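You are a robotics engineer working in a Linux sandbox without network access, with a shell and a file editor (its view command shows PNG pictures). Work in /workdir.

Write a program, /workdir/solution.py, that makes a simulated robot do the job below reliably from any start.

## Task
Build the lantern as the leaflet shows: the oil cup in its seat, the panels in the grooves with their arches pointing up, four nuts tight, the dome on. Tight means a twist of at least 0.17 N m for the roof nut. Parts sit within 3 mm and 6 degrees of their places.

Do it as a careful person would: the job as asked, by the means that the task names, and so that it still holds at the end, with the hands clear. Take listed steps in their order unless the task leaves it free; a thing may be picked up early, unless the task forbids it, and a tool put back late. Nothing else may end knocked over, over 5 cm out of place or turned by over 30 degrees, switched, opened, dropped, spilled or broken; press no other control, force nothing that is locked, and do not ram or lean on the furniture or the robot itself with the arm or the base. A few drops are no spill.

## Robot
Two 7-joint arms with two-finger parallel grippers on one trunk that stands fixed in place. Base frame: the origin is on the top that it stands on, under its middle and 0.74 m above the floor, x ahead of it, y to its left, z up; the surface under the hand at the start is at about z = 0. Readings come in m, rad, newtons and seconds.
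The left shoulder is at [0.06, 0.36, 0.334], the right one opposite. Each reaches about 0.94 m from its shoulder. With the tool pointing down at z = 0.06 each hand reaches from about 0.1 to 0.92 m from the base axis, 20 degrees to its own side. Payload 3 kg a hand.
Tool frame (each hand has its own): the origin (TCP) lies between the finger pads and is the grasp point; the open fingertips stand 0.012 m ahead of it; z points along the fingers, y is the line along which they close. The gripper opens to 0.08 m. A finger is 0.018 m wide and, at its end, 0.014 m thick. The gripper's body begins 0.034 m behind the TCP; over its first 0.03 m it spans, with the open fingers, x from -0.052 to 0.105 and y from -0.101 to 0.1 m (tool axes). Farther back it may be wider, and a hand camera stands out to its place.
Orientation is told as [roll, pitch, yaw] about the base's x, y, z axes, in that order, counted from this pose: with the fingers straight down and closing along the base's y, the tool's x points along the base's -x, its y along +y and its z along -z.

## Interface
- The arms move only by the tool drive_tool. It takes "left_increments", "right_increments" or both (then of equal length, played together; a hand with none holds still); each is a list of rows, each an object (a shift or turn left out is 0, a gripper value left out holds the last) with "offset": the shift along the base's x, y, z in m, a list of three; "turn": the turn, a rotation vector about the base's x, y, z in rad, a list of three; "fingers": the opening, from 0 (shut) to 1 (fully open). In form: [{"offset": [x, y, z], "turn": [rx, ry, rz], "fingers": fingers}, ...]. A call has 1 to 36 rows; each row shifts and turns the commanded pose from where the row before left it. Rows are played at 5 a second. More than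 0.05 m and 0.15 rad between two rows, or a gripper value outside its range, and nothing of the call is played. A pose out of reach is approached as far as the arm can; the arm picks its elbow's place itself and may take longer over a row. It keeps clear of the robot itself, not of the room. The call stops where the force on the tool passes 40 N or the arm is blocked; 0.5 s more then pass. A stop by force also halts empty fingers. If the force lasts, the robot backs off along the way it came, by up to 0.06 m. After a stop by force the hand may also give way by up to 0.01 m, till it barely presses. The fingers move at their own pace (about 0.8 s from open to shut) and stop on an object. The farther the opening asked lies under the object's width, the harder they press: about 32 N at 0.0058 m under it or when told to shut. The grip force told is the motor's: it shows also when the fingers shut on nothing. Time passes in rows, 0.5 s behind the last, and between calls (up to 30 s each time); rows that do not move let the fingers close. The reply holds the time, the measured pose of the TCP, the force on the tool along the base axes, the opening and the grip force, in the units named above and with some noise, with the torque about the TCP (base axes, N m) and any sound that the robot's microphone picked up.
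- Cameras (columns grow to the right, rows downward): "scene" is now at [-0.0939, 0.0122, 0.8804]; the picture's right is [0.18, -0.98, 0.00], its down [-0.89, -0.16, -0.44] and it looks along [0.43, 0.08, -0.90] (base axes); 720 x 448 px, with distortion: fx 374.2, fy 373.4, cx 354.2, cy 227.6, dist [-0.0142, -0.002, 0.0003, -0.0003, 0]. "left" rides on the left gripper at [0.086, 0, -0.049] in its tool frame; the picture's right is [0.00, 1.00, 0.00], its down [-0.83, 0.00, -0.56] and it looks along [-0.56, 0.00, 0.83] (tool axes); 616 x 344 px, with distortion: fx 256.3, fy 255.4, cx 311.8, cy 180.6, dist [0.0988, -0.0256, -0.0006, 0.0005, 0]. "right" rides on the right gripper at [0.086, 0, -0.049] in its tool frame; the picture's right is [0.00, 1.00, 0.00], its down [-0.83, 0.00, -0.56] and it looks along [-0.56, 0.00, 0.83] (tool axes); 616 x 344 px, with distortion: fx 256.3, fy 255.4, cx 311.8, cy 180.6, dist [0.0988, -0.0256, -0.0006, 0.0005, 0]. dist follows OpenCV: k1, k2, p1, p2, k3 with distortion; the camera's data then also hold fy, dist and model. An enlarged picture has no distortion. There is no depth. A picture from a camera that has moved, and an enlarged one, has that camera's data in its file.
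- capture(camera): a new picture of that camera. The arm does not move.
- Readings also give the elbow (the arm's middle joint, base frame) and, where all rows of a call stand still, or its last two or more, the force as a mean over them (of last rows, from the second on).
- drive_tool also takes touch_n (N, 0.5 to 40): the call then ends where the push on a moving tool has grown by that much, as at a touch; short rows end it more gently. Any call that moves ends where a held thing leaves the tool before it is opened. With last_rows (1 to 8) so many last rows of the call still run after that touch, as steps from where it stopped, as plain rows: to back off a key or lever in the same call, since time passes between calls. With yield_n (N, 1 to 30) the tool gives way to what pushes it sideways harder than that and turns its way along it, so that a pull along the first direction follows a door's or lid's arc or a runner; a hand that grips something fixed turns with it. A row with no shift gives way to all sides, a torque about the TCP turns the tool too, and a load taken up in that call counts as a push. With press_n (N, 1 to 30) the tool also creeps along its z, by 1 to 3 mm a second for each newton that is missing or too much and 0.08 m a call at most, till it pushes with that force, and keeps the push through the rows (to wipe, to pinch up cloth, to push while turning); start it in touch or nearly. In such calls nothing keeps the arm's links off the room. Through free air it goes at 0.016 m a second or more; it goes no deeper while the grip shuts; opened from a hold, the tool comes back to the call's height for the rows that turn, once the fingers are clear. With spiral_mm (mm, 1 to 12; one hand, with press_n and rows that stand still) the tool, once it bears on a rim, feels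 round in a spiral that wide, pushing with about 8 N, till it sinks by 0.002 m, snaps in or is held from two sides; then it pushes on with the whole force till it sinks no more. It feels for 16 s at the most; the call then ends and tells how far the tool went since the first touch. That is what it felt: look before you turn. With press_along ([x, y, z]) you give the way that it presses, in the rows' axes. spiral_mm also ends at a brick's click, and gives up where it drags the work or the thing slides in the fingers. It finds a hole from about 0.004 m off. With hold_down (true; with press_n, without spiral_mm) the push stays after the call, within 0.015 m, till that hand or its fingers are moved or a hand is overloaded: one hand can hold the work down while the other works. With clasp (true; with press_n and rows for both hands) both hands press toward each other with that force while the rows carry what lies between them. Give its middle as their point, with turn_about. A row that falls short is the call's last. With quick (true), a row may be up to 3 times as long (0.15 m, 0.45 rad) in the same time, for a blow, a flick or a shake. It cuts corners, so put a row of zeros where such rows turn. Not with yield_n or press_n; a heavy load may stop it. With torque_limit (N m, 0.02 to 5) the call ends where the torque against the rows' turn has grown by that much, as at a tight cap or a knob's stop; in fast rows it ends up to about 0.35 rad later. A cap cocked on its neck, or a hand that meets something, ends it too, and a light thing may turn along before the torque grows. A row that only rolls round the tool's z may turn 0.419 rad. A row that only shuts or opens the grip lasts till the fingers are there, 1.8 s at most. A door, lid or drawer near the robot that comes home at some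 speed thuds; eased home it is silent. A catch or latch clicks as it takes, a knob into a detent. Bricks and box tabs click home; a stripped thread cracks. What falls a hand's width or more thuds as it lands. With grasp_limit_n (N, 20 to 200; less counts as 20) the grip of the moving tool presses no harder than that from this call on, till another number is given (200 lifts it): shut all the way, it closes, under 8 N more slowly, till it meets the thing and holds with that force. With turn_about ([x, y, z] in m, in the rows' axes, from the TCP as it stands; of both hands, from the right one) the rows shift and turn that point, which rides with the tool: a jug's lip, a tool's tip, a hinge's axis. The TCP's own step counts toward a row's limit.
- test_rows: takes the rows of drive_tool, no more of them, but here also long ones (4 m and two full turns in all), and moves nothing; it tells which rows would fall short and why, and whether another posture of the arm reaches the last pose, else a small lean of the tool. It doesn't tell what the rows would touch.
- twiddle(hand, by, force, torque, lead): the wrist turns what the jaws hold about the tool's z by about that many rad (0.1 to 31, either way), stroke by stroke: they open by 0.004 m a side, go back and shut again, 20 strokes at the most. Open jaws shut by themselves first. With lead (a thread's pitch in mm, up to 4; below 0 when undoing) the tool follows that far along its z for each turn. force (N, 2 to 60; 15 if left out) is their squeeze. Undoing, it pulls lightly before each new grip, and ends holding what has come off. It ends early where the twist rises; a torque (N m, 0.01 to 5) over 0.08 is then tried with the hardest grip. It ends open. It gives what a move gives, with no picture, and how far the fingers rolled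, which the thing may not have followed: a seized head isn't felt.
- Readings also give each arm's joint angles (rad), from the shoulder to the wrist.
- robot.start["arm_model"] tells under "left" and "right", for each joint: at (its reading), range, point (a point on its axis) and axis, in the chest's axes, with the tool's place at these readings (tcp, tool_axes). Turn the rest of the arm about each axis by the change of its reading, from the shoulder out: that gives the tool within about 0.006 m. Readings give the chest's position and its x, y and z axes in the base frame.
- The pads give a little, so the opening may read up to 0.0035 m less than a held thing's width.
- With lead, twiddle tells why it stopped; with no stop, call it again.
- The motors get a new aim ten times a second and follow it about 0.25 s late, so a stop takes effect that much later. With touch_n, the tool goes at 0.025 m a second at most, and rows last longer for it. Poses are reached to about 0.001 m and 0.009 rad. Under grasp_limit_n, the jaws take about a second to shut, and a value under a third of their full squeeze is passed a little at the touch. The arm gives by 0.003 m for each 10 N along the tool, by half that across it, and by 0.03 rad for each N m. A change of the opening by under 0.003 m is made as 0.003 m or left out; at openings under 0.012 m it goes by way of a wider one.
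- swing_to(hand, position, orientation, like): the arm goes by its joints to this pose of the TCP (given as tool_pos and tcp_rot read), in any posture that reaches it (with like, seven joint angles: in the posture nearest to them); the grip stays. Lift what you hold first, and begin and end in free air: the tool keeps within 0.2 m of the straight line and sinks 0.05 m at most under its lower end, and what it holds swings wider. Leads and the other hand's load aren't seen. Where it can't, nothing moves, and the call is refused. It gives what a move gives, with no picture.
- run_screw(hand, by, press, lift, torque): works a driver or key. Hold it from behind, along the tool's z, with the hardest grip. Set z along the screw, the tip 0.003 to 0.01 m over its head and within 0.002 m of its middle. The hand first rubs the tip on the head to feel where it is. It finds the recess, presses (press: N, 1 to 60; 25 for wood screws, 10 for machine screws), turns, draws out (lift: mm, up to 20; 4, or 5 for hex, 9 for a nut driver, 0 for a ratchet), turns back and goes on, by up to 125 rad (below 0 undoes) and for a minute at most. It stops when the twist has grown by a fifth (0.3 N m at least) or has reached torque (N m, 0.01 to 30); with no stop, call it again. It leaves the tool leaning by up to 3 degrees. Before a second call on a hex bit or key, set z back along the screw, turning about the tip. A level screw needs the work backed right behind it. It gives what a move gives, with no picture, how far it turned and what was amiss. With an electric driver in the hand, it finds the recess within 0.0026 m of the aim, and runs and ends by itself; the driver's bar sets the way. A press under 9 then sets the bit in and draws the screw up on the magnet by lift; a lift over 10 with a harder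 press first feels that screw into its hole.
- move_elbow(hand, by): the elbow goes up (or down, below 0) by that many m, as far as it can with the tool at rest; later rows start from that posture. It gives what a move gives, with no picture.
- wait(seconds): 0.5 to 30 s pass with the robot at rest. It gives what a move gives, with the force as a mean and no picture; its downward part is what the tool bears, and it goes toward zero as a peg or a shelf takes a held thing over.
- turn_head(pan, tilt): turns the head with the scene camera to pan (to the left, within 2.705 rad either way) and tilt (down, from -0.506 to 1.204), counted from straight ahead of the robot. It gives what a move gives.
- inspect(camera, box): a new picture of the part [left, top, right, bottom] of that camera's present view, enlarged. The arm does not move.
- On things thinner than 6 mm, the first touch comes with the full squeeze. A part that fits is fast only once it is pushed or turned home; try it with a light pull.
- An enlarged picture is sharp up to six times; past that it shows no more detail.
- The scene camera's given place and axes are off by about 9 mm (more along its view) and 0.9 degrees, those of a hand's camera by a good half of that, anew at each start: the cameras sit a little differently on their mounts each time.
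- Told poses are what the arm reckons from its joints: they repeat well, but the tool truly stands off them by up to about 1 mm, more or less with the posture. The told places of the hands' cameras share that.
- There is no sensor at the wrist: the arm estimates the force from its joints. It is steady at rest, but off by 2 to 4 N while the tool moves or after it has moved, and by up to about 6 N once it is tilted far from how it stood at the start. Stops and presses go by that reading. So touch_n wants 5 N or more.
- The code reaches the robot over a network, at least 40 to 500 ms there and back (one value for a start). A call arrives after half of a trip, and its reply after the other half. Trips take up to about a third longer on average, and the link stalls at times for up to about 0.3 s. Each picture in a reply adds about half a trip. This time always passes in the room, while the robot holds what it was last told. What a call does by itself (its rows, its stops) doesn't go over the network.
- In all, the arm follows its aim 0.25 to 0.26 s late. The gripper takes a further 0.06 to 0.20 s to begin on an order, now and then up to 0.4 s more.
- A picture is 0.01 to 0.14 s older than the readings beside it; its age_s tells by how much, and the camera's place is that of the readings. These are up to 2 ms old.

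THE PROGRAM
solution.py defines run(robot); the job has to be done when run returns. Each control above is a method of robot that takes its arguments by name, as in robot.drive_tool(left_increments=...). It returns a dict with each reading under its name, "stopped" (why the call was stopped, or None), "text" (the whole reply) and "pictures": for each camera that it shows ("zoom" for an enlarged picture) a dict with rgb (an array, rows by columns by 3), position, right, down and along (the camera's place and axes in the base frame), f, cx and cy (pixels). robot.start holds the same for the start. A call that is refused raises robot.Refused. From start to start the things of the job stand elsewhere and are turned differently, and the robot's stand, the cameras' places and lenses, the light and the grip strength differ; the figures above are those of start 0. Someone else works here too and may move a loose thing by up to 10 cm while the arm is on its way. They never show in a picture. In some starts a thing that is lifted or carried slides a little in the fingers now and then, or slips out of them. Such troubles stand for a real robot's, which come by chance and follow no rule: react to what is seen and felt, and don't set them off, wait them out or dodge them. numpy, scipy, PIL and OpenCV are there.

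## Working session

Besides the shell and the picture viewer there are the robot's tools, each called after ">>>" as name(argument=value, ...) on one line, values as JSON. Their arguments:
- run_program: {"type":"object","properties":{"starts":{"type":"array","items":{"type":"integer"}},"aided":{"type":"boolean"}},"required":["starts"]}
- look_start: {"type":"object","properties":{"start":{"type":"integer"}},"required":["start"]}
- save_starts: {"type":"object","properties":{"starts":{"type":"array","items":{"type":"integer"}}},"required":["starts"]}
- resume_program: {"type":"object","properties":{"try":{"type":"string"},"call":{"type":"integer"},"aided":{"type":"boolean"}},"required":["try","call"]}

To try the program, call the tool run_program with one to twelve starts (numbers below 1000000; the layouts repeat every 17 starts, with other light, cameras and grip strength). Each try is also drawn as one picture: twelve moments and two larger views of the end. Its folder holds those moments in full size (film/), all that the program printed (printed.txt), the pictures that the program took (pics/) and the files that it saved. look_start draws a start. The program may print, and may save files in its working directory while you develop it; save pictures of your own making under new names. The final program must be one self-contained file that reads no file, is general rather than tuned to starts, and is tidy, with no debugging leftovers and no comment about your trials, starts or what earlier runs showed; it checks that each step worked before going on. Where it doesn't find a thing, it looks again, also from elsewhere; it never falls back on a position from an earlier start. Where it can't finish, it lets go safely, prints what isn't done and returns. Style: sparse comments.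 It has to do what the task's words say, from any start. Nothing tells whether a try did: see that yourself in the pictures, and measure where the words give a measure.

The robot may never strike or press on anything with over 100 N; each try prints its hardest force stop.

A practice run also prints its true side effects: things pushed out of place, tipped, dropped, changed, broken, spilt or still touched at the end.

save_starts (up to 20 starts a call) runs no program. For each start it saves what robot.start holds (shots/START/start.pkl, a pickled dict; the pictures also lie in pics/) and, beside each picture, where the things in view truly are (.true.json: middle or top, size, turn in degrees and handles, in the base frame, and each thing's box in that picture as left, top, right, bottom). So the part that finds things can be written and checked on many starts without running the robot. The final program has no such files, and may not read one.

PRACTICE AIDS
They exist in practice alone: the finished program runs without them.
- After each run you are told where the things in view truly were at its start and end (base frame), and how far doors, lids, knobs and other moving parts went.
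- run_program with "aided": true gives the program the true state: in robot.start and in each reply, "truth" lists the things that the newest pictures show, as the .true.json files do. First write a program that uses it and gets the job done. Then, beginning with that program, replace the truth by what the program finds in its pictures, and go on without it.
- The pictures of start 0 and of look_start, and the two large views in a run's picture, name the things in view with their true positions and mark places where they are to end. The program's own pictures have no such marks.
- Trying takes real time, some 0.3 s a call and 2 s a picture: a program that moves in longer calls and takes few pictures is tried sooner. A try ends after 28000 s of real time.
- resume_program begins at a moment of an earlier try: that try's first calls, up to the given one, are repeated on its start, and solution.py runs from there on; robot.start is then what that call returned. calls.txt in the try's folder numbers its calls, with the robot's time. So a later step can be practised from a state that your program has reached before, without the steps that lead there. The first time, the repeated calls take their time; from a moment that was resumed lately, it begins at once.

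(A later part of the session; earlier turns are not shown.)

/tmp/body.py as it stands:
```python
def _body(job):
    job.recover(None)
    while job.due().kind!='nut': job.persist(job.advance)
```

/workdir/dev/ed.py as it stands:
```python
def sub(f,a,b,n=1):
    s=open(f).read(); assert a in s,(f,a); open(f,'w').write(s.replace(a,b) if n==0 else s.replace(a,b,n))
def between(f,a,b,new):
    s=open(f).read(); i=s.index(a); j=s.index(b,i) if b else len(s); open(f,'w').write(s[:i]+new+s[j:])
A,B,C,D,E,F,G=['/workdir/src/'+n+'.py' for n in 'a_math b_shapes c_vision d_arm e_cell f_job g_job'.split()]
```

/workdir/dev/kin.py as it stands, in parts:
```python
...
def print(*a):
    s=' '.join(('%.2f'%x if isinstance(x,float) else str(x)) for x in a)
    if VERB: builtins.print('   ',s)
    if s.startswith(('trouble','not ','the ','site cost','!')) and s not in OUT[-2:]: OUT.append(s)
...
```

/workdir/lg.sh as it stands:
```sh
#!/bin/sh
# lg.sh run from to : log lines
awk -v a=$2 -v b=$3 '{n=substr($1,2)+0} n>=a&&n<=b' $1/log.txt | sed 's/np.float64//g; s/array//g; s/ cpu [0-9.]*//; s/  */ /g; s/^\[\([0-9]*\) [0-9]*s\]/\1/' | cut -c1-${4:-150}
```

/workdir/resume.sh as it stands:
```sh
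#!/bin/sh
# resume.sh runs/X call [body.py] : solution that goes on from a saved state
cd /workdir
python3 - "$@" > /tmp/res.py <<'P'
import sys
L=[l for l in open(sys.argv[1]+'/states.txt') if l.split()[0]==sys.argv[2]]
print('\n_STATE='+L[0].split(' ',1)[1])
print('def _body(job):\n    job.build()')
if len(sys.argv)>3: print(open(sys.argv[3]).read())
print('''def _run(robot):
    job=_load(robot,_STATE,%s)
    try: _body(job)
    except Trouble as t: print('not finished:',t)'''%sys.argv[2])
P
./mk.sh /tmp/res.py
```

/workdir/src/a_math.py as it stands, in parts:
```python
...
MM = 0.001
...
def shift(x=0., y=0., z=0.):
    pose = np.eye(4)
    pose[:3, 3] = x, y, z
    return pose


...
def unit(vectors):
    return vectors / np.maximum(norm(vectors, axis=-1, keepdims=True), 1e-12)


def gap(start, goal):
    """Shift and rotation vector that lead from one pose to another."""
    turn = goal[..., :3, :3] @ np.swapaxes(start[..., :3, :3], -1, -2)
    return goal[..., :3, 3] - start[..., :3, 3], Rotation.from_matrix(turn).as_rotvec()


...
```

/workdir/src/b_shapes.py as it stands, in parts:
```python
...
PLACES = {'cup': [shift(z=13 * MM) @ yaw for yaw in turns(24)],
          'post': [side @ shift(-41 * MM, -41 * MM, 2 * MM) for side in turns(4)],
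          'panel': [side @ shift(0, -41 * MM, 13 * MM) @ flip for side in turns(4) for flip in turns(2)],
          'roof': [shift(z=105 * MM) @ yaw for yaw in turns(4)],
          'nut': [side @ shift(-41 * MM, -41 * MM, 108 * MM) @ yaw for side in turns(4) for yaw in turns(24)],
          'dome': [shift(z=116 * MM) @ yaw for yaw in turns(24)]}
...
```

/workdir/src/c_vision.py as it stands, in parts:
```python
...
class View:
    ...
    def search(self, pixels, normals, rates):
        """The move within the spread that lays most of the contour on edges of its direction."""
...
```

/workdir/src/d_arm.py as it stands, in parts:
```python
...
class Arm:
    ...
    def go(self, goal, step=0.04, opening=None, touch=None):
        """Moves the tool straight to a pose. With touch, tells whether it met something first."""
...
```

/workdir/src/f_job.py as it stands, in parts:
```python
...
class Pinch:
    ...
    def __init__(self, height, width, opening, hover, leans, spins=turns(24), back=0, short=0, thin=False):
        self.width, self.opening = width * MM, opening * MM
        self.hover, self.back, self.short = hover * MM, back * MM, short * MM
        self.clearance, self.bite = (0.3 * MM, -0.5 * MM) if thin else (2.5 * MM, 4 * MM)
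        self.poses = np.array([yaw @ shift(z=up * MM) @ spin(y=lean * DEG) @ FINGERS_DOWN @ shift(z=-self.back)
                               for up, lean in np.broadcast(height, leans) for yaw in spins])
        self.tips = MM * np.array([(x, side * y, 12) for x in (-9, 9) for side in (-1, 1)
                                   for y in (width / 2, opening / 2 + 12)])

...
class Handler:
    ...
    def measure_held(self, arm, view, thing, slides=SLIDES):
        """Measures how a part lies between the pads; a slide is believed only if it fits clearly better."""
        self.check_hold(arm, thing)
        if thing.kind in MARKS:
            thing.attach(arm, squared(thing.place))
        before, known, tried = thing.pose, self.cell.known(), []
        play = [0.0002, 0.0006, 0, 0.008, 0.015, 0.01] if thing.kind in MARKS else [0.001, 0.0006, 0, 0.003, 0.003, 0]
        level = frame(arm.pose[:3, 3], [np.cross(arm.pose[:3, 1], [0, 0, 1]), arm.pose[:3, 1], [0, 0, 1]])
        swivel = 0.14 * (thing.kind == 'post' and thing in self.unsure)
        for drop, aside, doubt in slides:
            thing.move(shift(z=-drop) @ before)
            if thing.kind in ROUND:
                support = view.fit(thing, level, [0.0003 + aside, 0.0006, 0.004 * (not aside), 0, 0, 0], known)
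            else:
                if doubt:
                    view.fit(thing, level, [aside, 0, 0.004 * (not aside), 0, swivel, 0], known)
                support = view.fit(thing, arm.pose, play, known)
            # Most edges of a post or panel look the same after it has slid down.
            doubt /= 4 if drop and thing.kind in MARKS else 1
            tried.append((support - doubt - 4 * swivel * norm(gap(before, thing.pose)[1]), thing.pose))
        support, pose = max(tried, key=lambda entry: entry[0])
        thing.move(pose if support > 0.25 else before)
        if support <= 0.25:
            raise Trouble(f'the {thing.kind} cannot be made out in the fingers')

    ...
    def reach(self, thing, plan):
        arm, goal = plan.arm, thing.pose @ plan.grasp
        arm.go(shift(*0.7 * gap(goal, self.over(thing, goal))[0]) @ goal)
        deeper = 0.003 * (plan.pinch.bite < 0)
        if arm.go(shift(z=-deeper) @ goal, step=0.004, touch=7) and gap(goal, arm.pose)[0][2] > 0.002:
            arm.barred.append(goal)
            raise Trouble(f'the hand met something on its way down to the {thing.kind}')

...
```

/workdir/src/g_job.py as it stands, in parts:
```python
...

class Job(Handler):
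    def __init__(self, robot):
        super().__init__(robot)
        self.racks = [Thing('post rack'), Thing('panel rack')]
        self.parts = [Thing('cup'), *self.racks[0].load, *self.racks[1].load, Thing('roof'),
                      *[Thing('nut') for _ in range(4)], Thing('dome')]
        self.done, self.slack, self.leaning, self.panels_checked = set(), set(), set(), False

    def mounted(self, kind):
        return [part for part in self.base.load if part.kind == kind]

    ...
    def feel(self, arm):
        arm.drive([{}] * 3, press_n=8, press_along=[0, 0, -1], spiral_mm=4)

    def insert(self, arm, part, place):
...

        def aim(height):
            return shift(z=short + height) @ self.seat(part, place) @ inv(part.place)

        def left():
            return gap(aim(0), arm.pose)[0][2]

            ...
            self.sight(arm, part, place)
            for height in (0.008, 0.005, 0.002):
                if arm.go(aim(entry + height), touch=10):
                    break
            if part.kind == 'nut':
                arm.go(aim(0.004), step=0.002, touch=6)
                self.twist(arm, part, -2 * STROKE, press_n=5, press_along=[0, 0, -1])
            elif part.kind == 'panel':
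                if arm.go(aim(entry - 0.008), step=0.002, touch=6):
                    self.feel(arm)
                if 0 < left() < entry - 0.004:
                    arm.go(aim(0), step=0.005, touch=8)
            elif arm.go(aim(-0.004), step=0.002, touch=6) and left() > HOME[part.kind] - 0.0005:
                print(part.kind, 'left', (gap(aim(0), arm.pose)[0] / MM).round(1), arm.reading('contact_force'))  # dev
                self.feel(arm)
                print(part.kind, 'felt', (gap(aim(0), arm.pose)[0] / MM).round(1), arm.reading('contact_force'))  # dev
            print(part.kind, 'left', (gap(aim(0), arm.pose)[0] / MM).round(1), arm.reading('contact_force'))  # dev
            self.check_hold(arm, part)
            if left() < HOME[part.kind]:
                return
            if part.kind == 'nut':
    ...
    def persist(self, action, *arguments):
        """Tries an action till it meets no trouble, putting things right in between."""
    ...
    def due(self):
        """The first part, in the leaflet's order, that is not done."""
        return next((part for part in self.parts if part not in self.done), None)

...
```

>>> resume_program(try="059_start213", call=978, aided=true)

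```text
start 213: the program ran to its end; ended at 1862 s after 54 calls; force stops 0; side effects: none; picture: runs/062_start213/film.png
truly, at the start (base frame, m): lantern base middle [0.421, 0.089, 0.009], turned 27.0 degrees; oil cup middle [0.565, -0.041, 0.013], turned -167.0 degrees; lantern roof middle [0.202, 0.027, 0.009], turned 130.0 degrees; grooved post middle [0.286, 0.325, 0.064], turned -106.0 degrees; pierced panel middle [0.394, 0.272, 0.052], turned -86.0 degrees; grooved post middle [0.271, 0.275, 0.064], turned -106.0 degrees; pierced panel middle [0.434, 0.275, 0.052], turned -86.0 degrees; grooved post middle [0.257, 0.225, 0.064], turned -106.0 degrees; pierced panel middle [0.474, 0.278, 0.052], turned -86.0 degrees; grooved post middle [0.243, 0.175, 0.064], turned -106.0 degrees; pierced panel middle [0.514, 0.281, 0.052], turned -86.0 degrees; lantern dome middle [0.243, -0.24, 0.039], turned -162.0 degrees; roof nut middle [0.417, -0.174, 0.012], turned -174.0 degrees; roof nut middle [0.381, -0.125, 0.012], turned -166.0 degrees; roof nut middle [0.319, -0.314, 0.012], turned -119.0 degrees; roof nut middle [0.326, -0.419, 0.012], turned -106.0 degrees
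truly, at the end (base frame, m): lantern base middle [0.42, 0.082, 0.009], turned 33.0 degrees; oil cup middle [0.42, 0.083, 0.026], turned 75.0 degrees; lantern roof middle [0.202, 0.027, 0.009], turned 130.0 degrees; grooved post middle [0.477, 0.07, 0.06], turned 122.0 degrees; pierced panel middle [0.385, 0.061, 0.059], turned 122.0 degrees; grooved post middle [0.407, 0.026, 0.06], turned 33.0 degrees; pierced panel middle [0.399, 0.117, 0.059], turned 32.0 degrees; grooved post middle [0.433, 0.139, 0.06], turned -147.0 degrees; pierced panel middle [0.455, 0.105, 0.059], turned -58.0 degrees; grooved post middle [0.364, 0.095, 0.06], turned -57.0 degrees; pierced panel middle [0.442, 0.048, 0.059], turned -148.0 degrees; lantern dome middle [0.34, -0.251, 0.039], turned -155.0 degrees; roof nut middle [0.462, -0.078, 0.017], turned 61.0 degrees; roof nut middle [0.361, -0.119, 0.017], turned 59.0 degrees; roof nut middle [0.6, 0.139, 0.017], turned -91.0 degrees; roof nut middle [0.28, -0.08, 0.017], turned 60.0 degrees
```

```bash
cd /workdir && ./lg.sh runs/062_start213 0 999 125 | grep -v "identify\|stance" | awk '/fit .* post/&&!q{next} /insert/{q=1} 1' | cut -c1-125 | head -75
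```

```text
390 check_panels
396 fit v392 base 0.45 mv [ 2.1 -6.4 0. ] [0. 0. 3.7] err [2.3 1.9 0. ] -2.6 tilt 0.0/0
396 fit v392 panel 0.73 mv [-0.4 -0.3 0. ] [ 0.5 -0.9 1.4] err [ 1.6 -1.4 -0.5] -0.7 tilt 0.9/0
396 fit v392 panel 0.82 mv [ 0.5 -0.7 -0. ] [ 0.1 -0. 1.2] err [ 3.1 1.1 -0.5] -0.7 tilt 0.3/0
396 fit v392 panel 0.72 mv [ 0.1 -0.1 -0. ] [0.6 0.3 1.6] err [ 0.8 -0.1 -0.5] -0.7 tilt 0.8/0
396 fit v392 panel 0.11 mv [0.3 0.1 0. ] [-0.3 0.6 -0.1] err [-11.5 -53.1 -0.5] 88.2 tilt 0.3/0
396 fit v394 base 0.69 mv [-1.4 -0.3 -0. ] [0. 0. 2.3] err [0.9 1.6 0. ] -0.4 tilt 0.0/0
396 fit v394 panel 0.90 mv [-0.3 -0.2 0. ] [-0.1 0.1 -0.1] err [ 0.2 0.2 -0.5] 0.1 tilt 0.3/0
396 fit v394 panel 0.77 mv [ 0.1 -0.1 -0. ] [-0.3 -0.2 0.1] err [-0.2 0.9 -0.5] 0.5 tilt 0.1/0
396 fit v394 panel 0.81 mv [-0. 0. 0.] [-0.1 -0.1 -0.3] err [ 0.5 1.1 -0.5] -0.3 tilt 0.0/0
396 fit v394 panel 0.10 mv [-0.1 -0.1 -0. ] [ 0. -0.1 -0.1] err [-12.9 -55.3 -0.5] -89.5 tilt 0.5/0
396 fit v396 base 0.71 mv [-2.5 -2.4 -0. ] [0. 0. 0.1] err [-1.6 -0.8 0. ] -0.3 tilt 0.0/0
396 fit v396 panel 0.84 mv [ 0.4 0.2 -0. ] [ 0.2 -0.3 -0.2] err [-1.9 -1.9 -0.5] 0.1 tilt 0.1/0
396 fit v396 panel 0.90 mv [-0.1 0.1 0. ] [ 0.1 0. -0.2] err [-2. -1.3 -0.5] -0.2 tilt 0.3/0
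396 fit v396 panel 0.19 mv [-0.4 -0.2 -0. ] [ 0.5 -0.8 -0.2] err [-59.3 10.7 -0.5] -89.6 tilt 1.3/0
396 ## panels [([0.73, 0.9 , 0.84]), ([0.82, 0.77]), ([0.72, 0.81, 0.9 ]), ([0.11, 0.1 , 0.19])]
396 recover 
398 seek panel
415 fit v415 nut 0.29 mv [-0.2 -0. 0. ] [0. 0. 0.] err [ 0.8 0.4 -0.3] 0.0 tilt 0.0/0
415 fit v415 nut 0.84 mv [-2.6 -2.2 0. ] [0. 0. 0.] err [-1.8 -1.8 -0.3] 0.0 tilt 0.0/0
415 fit v411 nut 0.75 mv [-0.5 1.7 0. ] [ 0. 0. -0.] err [-0.9 1. -0.3] 0.0 tilt 0.0/0
415 fit v411 nut 0.79 mv [0. 0.4 0. ] [0. 0. 0.] err [-0.8 1.5 -0.3] 0.0 tilt 0.0/0
415 fit v413 nut 0.81 mv [-1.1 0.7 0. ] [ 0. 0. -0.] err [-1.5 0. -0.3] 0.0 tilt 0.0/0
415 fit v413 nut 0.81 mv [-0. 0. 0.] [0. 0. 0.] err [-1.5 0. -0.3] 0.0 tilt 0.0/0
415 candidates (([ 0.58, -0.01, 0.01]), [411, 413, 415])
415 merit 1.04 (0.47 0.93) [588. -14. 1.] tilt 90 err [-1.1 -0.6 -0.2] -0.2 tilt 89.9/90
415 merit 1.08 (0.51 0.93) [588. -14. 1.] tilt 90 err [-1.2 -0.6 -0.2] -0.1 tilt 90.0/90
415 merit 0.97 (0.51 0.92) [591. -13. -5.] tilt 89 err [ 2.1 -0.2 -5.7] -0.3 tilt 89.0/90
415 merit 0.90 (0.45 0.89) [590. -14. -6.] tilt 92 err [ 0.6 -1. -6.6] -1.0 tilt 91.7/90
415 merit 1.04 (0.47 0.93) [588. -14. 1.] tilt 90 err [-1.1 -0.6 -0.2] -0.2 tilt 89.9/90
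415 merit 1.09 (0.52 0.93) [588. -14. 1.] tilt 90 err [-1.1 -0.6 -0.2] -0.1 tilt 90.0/90
415 merit 1.00 (0.54 0.92) [591. -13. -4.] tilt 89 err [ 1.9 -0.2 -5.3] -0.2 tilt 89.1/90
415 merit 1.07 (0.51 0.93) [588. -14. 1.] tilt 90 err [-1.1 -0.6 -0.2] -0.1 tilt 89.9/90
415 merit 1.03 (0.47 0.93) [588. -14. 1.] tilt 90 err [-1.1 -0.6 -0.2] -0.1 tilt 89.9/90
415 merit 1.09 (0.52 0.93) [588. -14. 1.] tilt 90 err [-1.1 -0.6 -0.3] -0.1 tilt 90.0/90
415 merit 0.98 (0.52 0.92) [591. -13. -5.] tilt 89 err [ 2.1 -0.2 -5.6] -0.3 tilt 89.0/90
415 merit 1.08 (0.51 0.93) [588. -14. 1.] tilt 90 err [-1.1 -0.6 -0.2] -0.1 tilt 90.0/90
415 ## votes [ 1.29 -0.46]
415 choose ('panel', 4.3, 'right', ([ 1.08, 0.73, -0.37, 1.7 , -0.41, 1.01, -0.97]), 'pinch 1 tilt 36')
415 approach panel 
420 fit v420 panel 0.98 mv [ 2.2 -0.4 0.2] [-0. -0. -0.2] err [ 1.2 -1. 0.4] -0.3 tilt 90.0/90
420 fit v420 panel 0.98 mv [ 2.2 -0.4 0.2] [ 0. -0. -0.2] err [ 1.2 -1. 0.4] -0.3 tilt 90.0/90
422 fit v422 panel 0.98 mv [0.1 0.4 0.3] [ 0. -0. -0.2] err [ 1.4 -0.5 0.5] -0.4 tilt 90.0/90
422 fit v422 panel 0.98 mv [0.1 0.4 0.3] [ 0. -0. -0.2] err [ 1.4 -0.5 0.5] -0.4 tilt 90.0/90
422 ## votes [ 0.26 -0.23]
422 take panel 
430 insert right panel 
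431 fit v431 panel* 0.70 mv [-0.3 -1.1 0.2] [-0.9 0.3 -0. ] err [1.9 0.2 0.4] -0.6 tilt 0.8/3
431 fit v431 panel* 0.53 mv [-0. 0. 3.4] [-0. -0. 0.] err [2. 0.7 0.6] -0.6 tilt 0.2/3
431 fit v431 panel* 0.67 mv [ 0.4 -1. 0. ] [-0.7 -0.2 0. ] err [2.2 0.2 0.6] -0.6 tilt 0.8/3
431 fit v431 panel* 0.27 mv [-0. 0. 2.8] [-0. -0. 0.] err [ 2. 0.7 -7.9] -0.6 tilt 0.2/3
431 fit v431 panel* 0.39 mv [-1.5 -1.6 0.5] [-1.2 1.1 -0.1] err [ 1.3 -0. -7.5] -0.7 tilt 1.4/3
431 fit v431 panel* 0.26 mv [-0. 0. 2.5] [-0. -0. 0.] err [ 2. 0.7 -16.3] -0.6 tilt 0.2/3
431 fit v431 panel* 0.46 mv [-2.8 -1.9 0.6] [-1.2 1.8 -0. ] err [ 0.6 -0.3 -15.7] -0.6 tilt 2.0/3
431 fit v431 panel* 0.67 mv [-1.3 -0.8 -0. ] [-0. -0. 0.] err [ 0.7 -0.1 0.2] -0.6 tilt 0.2/3
431 fit v431 panel* 0.70 mv [-0.1 -0.3 -0. ] [-0.3 0.1 -0.1] err [ 0.7 -0.2 0.2] -0.7 tilt 0.3/3
434 fit v434 panel* 0.67 mv [ 0.2 -0.6 -0. ] [-0.5 -0.1 0. ] err [ 1.3 -0.3 0.6] -0.5 tilt 0.4/3
434 fit v434 panel* 0.62 mv [ 0. -0. 2.9] [ 0. 0. -0.] err [ 1.2 -0. 0.5] -0.5 tilt 0.6/3
434 fit v434 panel* 0.67 mv [-0.1 -0.6 0. ] [-0.5 0.1 0. ] err [ 1.2 -0.3 0.5] -0.5 tilt 0.6/3
434 fit v434 panel* 0.35 mv [-0. 0. -3.] [ 0. 0. -0.] err [ 1.2 -0. -13.5] -0.5 tilt 0.6/3
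434 fit v434 panel* 0.49 mv [-1.8 -1.2 0.4] [-0.9 1.1 -0.1] err [ 0.3 -0.5 -13.1] -0.7 tilt 1.7/3
434 fit v434 panel* 0.31 mv [ 0. -0. 3.4] [ 0. 0. -0.] err [ 1.2 -0. -15. ] -0.5 tilt 0.6/3
434 fit v434 panel* 0.54 mv [-2.3 -1.3 0.5] [-0.9 1.5 -0. ] err [ 0. -0.6 -14.5] -0.6 tilt 2.0/3
434 fit v434 panel* 0.69 mv [-0.7 -0.4 -0. ] [ 0. 0. -0.] err [ 0.5 -0.5 0.6] -0.5 tilt 0.6/3
434 fit v434 panel* 0.72 mv [ 0.1 -0.1 -0.1] [-0.1 -0. -0. ] err [ 0.6 -0.4 0.4] -0.5 tilt 0.5/3
434 fit v434 base 0.58 mv [2.1 2. 0. ] [0. 0. 0.9] err [0.5 1.2 0. ] 0.5 tilt 0.0/0
434 fit v434 base 0.55 mv [2.3 1.8 0. ] [0. 0. 0.6] err [0.7 1. 0. ] 0.2 tilt 0.0/0
435 fit v435 panel* 0.70 mv [ 0.6 -0.6 -0.1] [-0. -0.2 0.3] err [ 1.6 -0.6 -0.5] -0.2 tilt 0.5/2
435 fit v435 base 0.48 mv [-0.3 0.3 0. ] [0. 0. 0.3] err [0.1 1.5 0. ] 0.9 tilt 0.0/0
435 fit v435 post 0.60 mv [ 0.4 -0.3 0. ] [-0.3 -0.1 -1.6] err [ 2.1 0.9 -0.5] -0.7 tilt 0.6/0
435 fit v435 post 0.62 mv [ 0.9 0.3 -0. ] [-0.2 1.1 -2.2] err [ 1.4 0.4 -0.5] -1.9 tilt 1.1/0
440 ## panel left [ 0.6 -0.2 -0.9] [ 0.1 -1.4 -1.2]
440 release right panel base 
444 fit v444 base 0.70 mv [-0.2 -0. -0. ] [0. 0. 0.1] err [-0.1 1.5 0. ] 1.0 tilt 0.0/0
444 fit v444 base 0.71 mv [-0.2 -0. 0. ] [0. 0. 0.1] err [-0.1 1.5 0. ] 1.0 tilt 0.0/0
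```

```bash
cd /workdir && cat > /tmp/st.py <<'E'
import re,glob,collections
for d in sorted(glob.glob('runs/0[3-6]*/')):
    try: log=open(d+'log.txt').read().split('\n'); V=open(d+'verbose.txt').read().split('\n')
    except Exception: continue
    if int(d[5:8])<44: continue
    spir={int(h[1:h.index(']')]):t for h,t in zip(V[::2],V[1::2]) if 'spiral_mm' in h}
    pinch=None; start=None
    for l in log:
        if not l.startswith('['): continue
        n=int(l[1:l.index(' ')])
        m=re.search(r"choose \('panel', [\d.]+, .*pinch (\d)",l)
        if m: pinch=m[1]
        if re.search(r'insert \w+ panel',l): start=n
        if '## panel left' in l and start:
            s=[k for k in spir if start<k<=n]; start=n
            print(d[5:-1],n,'pinch',pinch,'spiral' if s else '-',l.split('left')[1][:24].strip() if s else '', spir[s[0]][:90] if s else '')
E
python3 /tmp/st.py > /tmp/o.txt; awk '{print $4,$5}' /tmp/o.txt | sort | uniq -c; grep spiral /tmp/o.txt | cut -c1-170 | head -30
```

```text
    195 0 -
     13 0 spiral
     13 1 -
      2 1 spiral
044_start76 705 pinch 0 spiral [-3.5 -1.6 56.3] [2.5 1     t: 1268.0 | left_tool_pos: [0.3312, 0.3596, 0.6135] | left_tcp_rot: [0.002, 0.0, 0.33]
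044_start76 715 pinch 0 spiral [-3.5  0.6 55.8] [ 1.5     t: 1294.0 | left_tool_pos: [0.3312, 0.3597, 0.6135] | left_tcp_rot: [0.002, 0.0, 0.33]
044_start76 725 pinch 0 spiral [ 1.5  0.4 55.8] [-0.5     t: 1319.7 | left_tool_pos: [0.3312, 0.3596, 0.6135] | left_tcp_rot: [0.002, 0.0, 0.328
044_start76 743 pinch 0 spiral [-1.8  4.2 54.7] [0.1 0     t: 1355.7 | left_tool_pos: [0.3312, 0.3596, 0.6135] | left_tcp_rot: [0.002, 0.0, 0.33]
047_start91 913 pinch 1 spiral [-3.4 -2.3 -4.6] [ 0.1     t: 1623.2 | left_tool_pos: [0.4467, 0.2935, 0.132] | left_tcp_rot: [0.011, -0.768, -2.
047_start93 716 pinch 0 spiral [-1.4  0.5 45.8] [ 0.7     t: 1292.3 | left_tool_pos: [0.3141, 0.0282, 0.1825] | left_tcp_rot: [0.014, 0.19, -2.0
047_start94 627 pinch 0 spiral [ 2.9  0.7 37.3] [2.8 1     t: 1092.2 | left_tool_pos: [0.3315, 0.3601, 0.6142] | left_tcp_rot: [0.002, 0.0, 0.999
047_start95 464 pinch 0 spiral [ 2.4 -4.6 37.4] [ 0.6     t: 780.3 | left_tool_pos: [0.3624, 0.0521, 0.1855] | left_tcp_rot: [0.007, 0.239, 0.07
048_start96 563 pinch 0 spiral [ 0.2 -1.6 79. ] [-1.3     t: 1044.8 | left_tool_pos: [0.4178, 0.0444, 0.2095] | left_tcp_rot: [-0.021, 0.006, -2
048_start96 571 pinch 0 spiral [-2.6 -4.  81.5] [-2.6     t: 1069.3 | left_tool_pos: [0.4152, 0.0419, 0.212] | left_tcp_rot: [-0.052, 0.025, -2.
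048_start96 579 pinch 0 spiral [-2.1 -4.9 78.7] [-1.9     t: 1094.0 | left_tool_pos: [0.4167, 0.0406, 0.2092] | left_tcp_rot: [-0.068, 0.03, -2.
052_start100 884 pinch 0 spiral [ 0.9 -0.5 56.9] [-0.2     t: 1591.3 | left_tool_pos: [0.3358, 0.1385, 0.1881] | left_tcp_rot: [0.0, 0.203, -1.37
052_start100 894 pinch 0 spiral [ 0.2  0.4 56.3] [-2.7     t: 1618.9 | left_tool_pos: [0.3356, 0.1389, 0.1875] | left_tcp_rot: [-0.003, 0.204, -1
052_start100 904 pinch 0 spiral [  1.5   1.2 -16.8] [0.     t: 1641.1 | left_tool_pos: [0.3379, 0.1409, 0.1144] | left_tcp_rot: [-0.04, 0.197, -1.
052_start100 1110 pinch 1 spiral [ 2.   0.6 39.7] [0.1 4     t: 2037.0 | left_tool_pos: [0.3316, 0.3604, 0.6136] | left_tcp_rot: [0.004, -0.002, 0.
```

```bash
cd /workdir && cp -r src src_old12 && cat > /tmp/e.py <<'E'
exec(open('/workdir/dev/ed.py').read())
sub(F,"swivel = 0.14 * (thing.kind == 'post' and thing in self.unsure)","swivel = 0.14 * (thing.kind == 'post' and thing in self.unsure or arm.pinch.thin)")
sub(F,"self.width, self.opening = width * MM, opening * MM","self.width, self.opening, self.thin = width * MM, opening * MM, thin")
sub(F,"deeper = 0.003 * (plan.pinch.bite < 0)","deeper = 0.003 * plan.pinch.thin")
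sub(G,"""                if arm.go(aim(entry - 0.008), step=0.002, touch=6):
                    self.feel(arm)
                if 0 < left() < entry - 0.004:
                    arm.go(aim(0), step=0.005, touch=8)
""","""                for x, y in NUDGES:
                    if x or y:
                        arm.go(aim(left() + 0.003, x, y))
                    if not arm.go(aim(entry - 0.008, x, y), step=0.002, touch=6):
                        arm.go(aim(0, x, y), step=0.005, touch=8)
                        break
                    print('nudge', x, y, left())  # dev
""")
sub(G,"""        def aim(height):
            return shift(z=short + height) @ self.seat(part, place) @ inv(part.place)
""","""        def aim(height, x=0., y=0.):
            return self.seat(part, place) @ shift(x, y, short + height) @ inv(part.place)
""")
sub(G,"""

class Job(Handler):""","""# Where a panel that meets the top of a post tries again, along and across its grooves.
NUDGES = MM * np.array([(0, 0), (0, 1.2), (0, -1.2), (3, 0), (-3, 0), (0, 2.4), (0, -2.4)])


class Job(Handler):""")
E
python3 /tmp/e.py; cat > /tmp/body2.py <<'E'
_seat=Job.seat; _B={'on':True}
def seat(s,part,place):
    T=_seat(s,part,place)
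    if _B['on'] and part.kind=='panel': T=shift(*0.0098*unit(np.r_[gap(T,s.base.pose)[0][:2],0]))@T
    return T
Job.seat=seat
_rel=Job.release
def release(s,arm,thing,holder,place):
    if _B['on']:
        _B['on']=False; place=min(PLACES['panel'],key=lambda p:norm(p-place))
    return _rel(s,arm,thing,holder,place)
Job.release=release
def _body(job):
    while job.due().kind != 'roof' or not job.panels_checked: job.persist(job.advance)
E
./resume.sh runs/060_start213 361 /tmp/body2.py; grep -n "def seat" -A13 src/g_job.py | tail -9
```

```text
134-            return shift(*(a + b)[:2] / 2, pose[2, 3]) @ spin(z=heading((b - a) * np.sign((b - a) @ pose[:3, 0])))
135-        if part.kind == 'roof':
136-            pose[:2, 3] = np.mean([(post.pose @ shift(z=0.115))[:2, 3] for post in guides], 0)
137-        elif guides:
138-            roof = guides[0]
139-            pose = roof.pose @ inv(min(PLACES['roof'], key=lambda ideal: norm(ideal - roof.place))) @ place
140-        return pose
141-
142-    def sight(self, arm, part, place):
```

>>> resume_program(try="060_start213", call=361, aided=true)

```text
start 213: the program ran to its end; ended at 916 s after 125 calls; force stops 0; side effects: none; picture: runs/063_start213/film.png
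truly, at the start (base frame, m): lantern base middle [0.421, 0.089, 0.009], turned 27.0 degrees; oil cup middle [0.565, -0.041, 0.013], turned -167.0 degrees; lantern roof middle [0.202, 0.027, 0.009], turned 130.0 degrees; grooved post middle [0.286, 0.325, 0.064], turned -106.0 degrees; pierced panel middle [0.394, 0.272, 0.052], turned -86.0 degrees; grooved post middle [0.271, 0.275, 0.064], turned -106.0 degrees; pierced panel middle [0.434, 0.275, 0.052], turned -86.0 degrees; grooved post middle [0.257, 0.225, 0.064], turned -106.0 degrees; pierced panel middle [0.474, 0.278, 0.052], turned -86.0 degrees; grooved post middle [0.243, 0.175, 0.064], turned -106.0 degrees; pierced panel middle [0.514, 0.281, 0.052], turned -86.0 degrees; lantern dome middle [0.243, -0.24, 0.039], turned -162.0 degrees; roof nut middle [0.417, -0.174, 0.012], turned -174.0 degrees; roof nut middle [0.381, -0.125, 0.012], turned -166.0 degrees; roof nut middle [0.319, -0.314, 0.012], turned -119.0 degrees; roof nut middle [0.326, -0.419, 0.012], turned -106.0 degrees
truly, at the end (base frame, m): lantern base middle [0.421, 0.089, 0.009], turned 27.0 degrees; oil cup middle [0.422, 0.09, 0.026], turned -81.0 degrees; lantern roof middle [0.202, 0.027, 0.009], turned 130.0 degrees; grooved post middle [0.439, 0.145, 0.06], turned -153.0 degrees; pierced panel middle [0.458, 0.108, 0.059], turned -64.0 degrees; grooved post middle [0.476, 0.071, 0.06], turned 117.0 degrees; pierced panel middle [0.402, 0.125, 0.059], turned -153.0 degrees; grooved post middle [0.403, 0.034, 0.06], turned 27.0 degrees; pierced panel middle [0.439, 0.053, 0.059], turned -154.0 degrees; grooved post middle [0.366, 0.108, 0.06], turned -64.0 degrees; pierced panel middle [0.41, 0.083, 0.054], turned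 -63.0 degrees; lantern dome middle [0.243, -0.24, 0.039], turned -162.0 degrees; roof nut middle [0.461, -0.08, 0.017], turned 60.0 degrees; roof nut middle [0.361, -0.12, 0.017], turned -72.0 degrees; roof nut middle [0.601, 0.139, 0.017], turned -89.0 degrees; roof nut middle [0.28, -0.078, 0.017], turned 60.0 degrees
[486] not finished: too many troubles in one step
```

```bash
cd /workdir && ls && diff -r src src_old12 | head -150; cmp solution.py solution_059.py; wc -l solution_059.py
```

```text
__pycache__
dev
held.py
lg.sh
mk.sh
mont.py
pics
pics.py
pk.py
pmap.sh
resume.sh
runs
shots
show.py
slips.py
solution.py
solution_059.py
src
src_old1
src_old10
src_old11
src_old12
src_old2
src_old3
src_old4
src_old5
src_old6
src_old7
src_old8
src_old9
start0
sum.sh
sum2.sh
v
v.sh
diff -r src/f_job.py src_old12/f_job.py
24c24
<         self.width, self.opening, self.thin = width * MM, opening * MM, thin
---
>         self.width, self.opening = width * MM, opening * MM
215c215
<         swivel = 0.14 * (thing.kind == 'post' and thing in self.unsure or arm.pinch.thin)
---
>         swivel = 0.14 * (thing.kind == 'post' and thing in self.unsure)
267c267
<         deeper = 0.003 * plan.pinch.thin
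---
>         deeper = 0.003 * (plan.pinch.bite < 0)
diff -r src/g_job.py src_old12/g_job.py
10,11d9
< # Where a panel that meets the top of a post tries again, along and across its grooves.
< NUDGES = MM * np.array([(0, 0), (0, 1.2), (0, -1.2), (3, 0), (-3, 0), (0, 2.4), (0, -2.4)])
168,169c166,167
<         def aim(height, x=0., y=0.):
<             return self.seat(part, place) @ shift(x, y, short + height) @ inv(part.place)
---
>         def aim(height):
>             return shift(z=short + height) @ self.seat(part, place) @ inv(part.place)
188,194c186,189
<                 for x, y in NUDGES:
<                     if x or y:
<                         arm.go(aim(left() + 0.003, x, y))
<                     if not arm.go(aim(entry - 0.008, x, y), step=0.002, touch=6):
<                         arm.go(aim(0, x, y), step=0.005, touch=8)
<                         break
<                     print('nudge', x, y, left())  # dev
---
>                 if arm.go(aim(entry - 0.008), step=0.002, touch=6):
>                     self.feel(arm)
>                 if 0 < left() < entry - 0.004:
>                     arm.go(aim(0), step=0.005, touch=8)
solution.py solution_059.py differ: byte 26839, line 532
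2111 solution_059.py
```

```bash
cd /workdir && ls runs | tail -20; cat lg.sh; cat mk.sh; cat resume.sh; cat /tmp/body2.py
```

```text
056_start211
057_start200
057_start204
058_start200
059_start212
059_start213
059_start214
059_start215
059_start216
059_start217
059_start218
059_start219
059_start220
059_start221
059_start222
059_start223
060_start213
061_start213
062_start213
063_start213
#!/bin/sh
# lg.sh run from to : log lines
awk -v a=$2 -v b=$3 '{n=substr($1,2)+0} n>=a&&n<=b' $1/log.txt | sed 's/np.float64//g; s/array//g; s/ cpu [0-9.]*//; s/  */ /g; s/^\[\([0-9]*\) [0-9]*s\]/\1/' | cut -c1-${4:-150}
#!/bin/sh
cd /workdir; if [ "$1" = final ]; then cat src/*.py | grep -v '# dev$' > solution.py; else cat src/*.py dev/debug.py $1 > solution.py; fi; python3 -m py_compile solution.py
#!/bin/sh
# resume.sh runs/X call [body.py] : solution that goes on from a saved state
cd /workdir
python3 - "$@" > /tmp/res.py <<'P'
import sys
L=[l for l in open(sys.argv[1]+'/states.txt') if l.split()[0]==sys.argv[2]]
print('\n_STATE='+L[0].split(' ',1)[1])
print('def _body(job):\n    job.build()')
if len(sys.argv)>3: print(open(sys.argv[3]).read())
print('''def _run(robot):
    job=_load(robot,_STATE,%s)
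    try: _body(job)
    except Trouble as t: print('not finished:',t)'''%sys.argv[2])
P
./mk.sh /tmp/res.py
_seat=Job.seat; _B={'on':True}
def seat(s,part,place):
    T=_seat(s,part,place)
    if _B['on'] and part.kind=='panel': T=shift(*0.0098*unit(np.r_[gap(T,s.base.pose)[0][:2],0]))@T
    return T
Job.seat=seat
_rel=Job.release
def release(s,arm,thing,holder,place):
    if _B['on']:
        _B['on']=False; place=min(PLACES['panel'],key=lambda p:norm(p-place))
    return _rel(s,arm,thing,holder,place)
Job.release=release
def _body(job):
    while job.due().kind != 'roof' or not job.panels_checked: job.persist(job.advance)
```

```bash
cd /workdir && cp solution_059.py solution.py && ls runs/059_start212 runs/059_start212/film && python3 - <<'E'
from PIL import Image
import glob
for s in (212,):
    for f in sorted(glob.glob(f'runs/059_start{s}/film/*'))[-3:]+glob.glob(f'runs/059_start{s}/*.png'):
        print(f, Image.open(f).size)
E
```

```text
runs/059_start212:
calls.txt
film
film.png
pics
printed.txt
solution.py

runs/059_start212/film:
00_0s.png
01_60s.png
02_99s.png
03_174s.png
04_263s.png
05_371s.png
06_512s.png
07_704s.png
08_946s.png
09_1171s.png
10_1386s.png
11_1603s.png
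runs/059_start212/film/09_1171s.png (640, 400)
runs/059_start212/film/10_1386s.png (640, 400)
runs/059_start212/film/11_1603s.png (640, 400)
runs/059_start212/film.png (1280, 1000)
```

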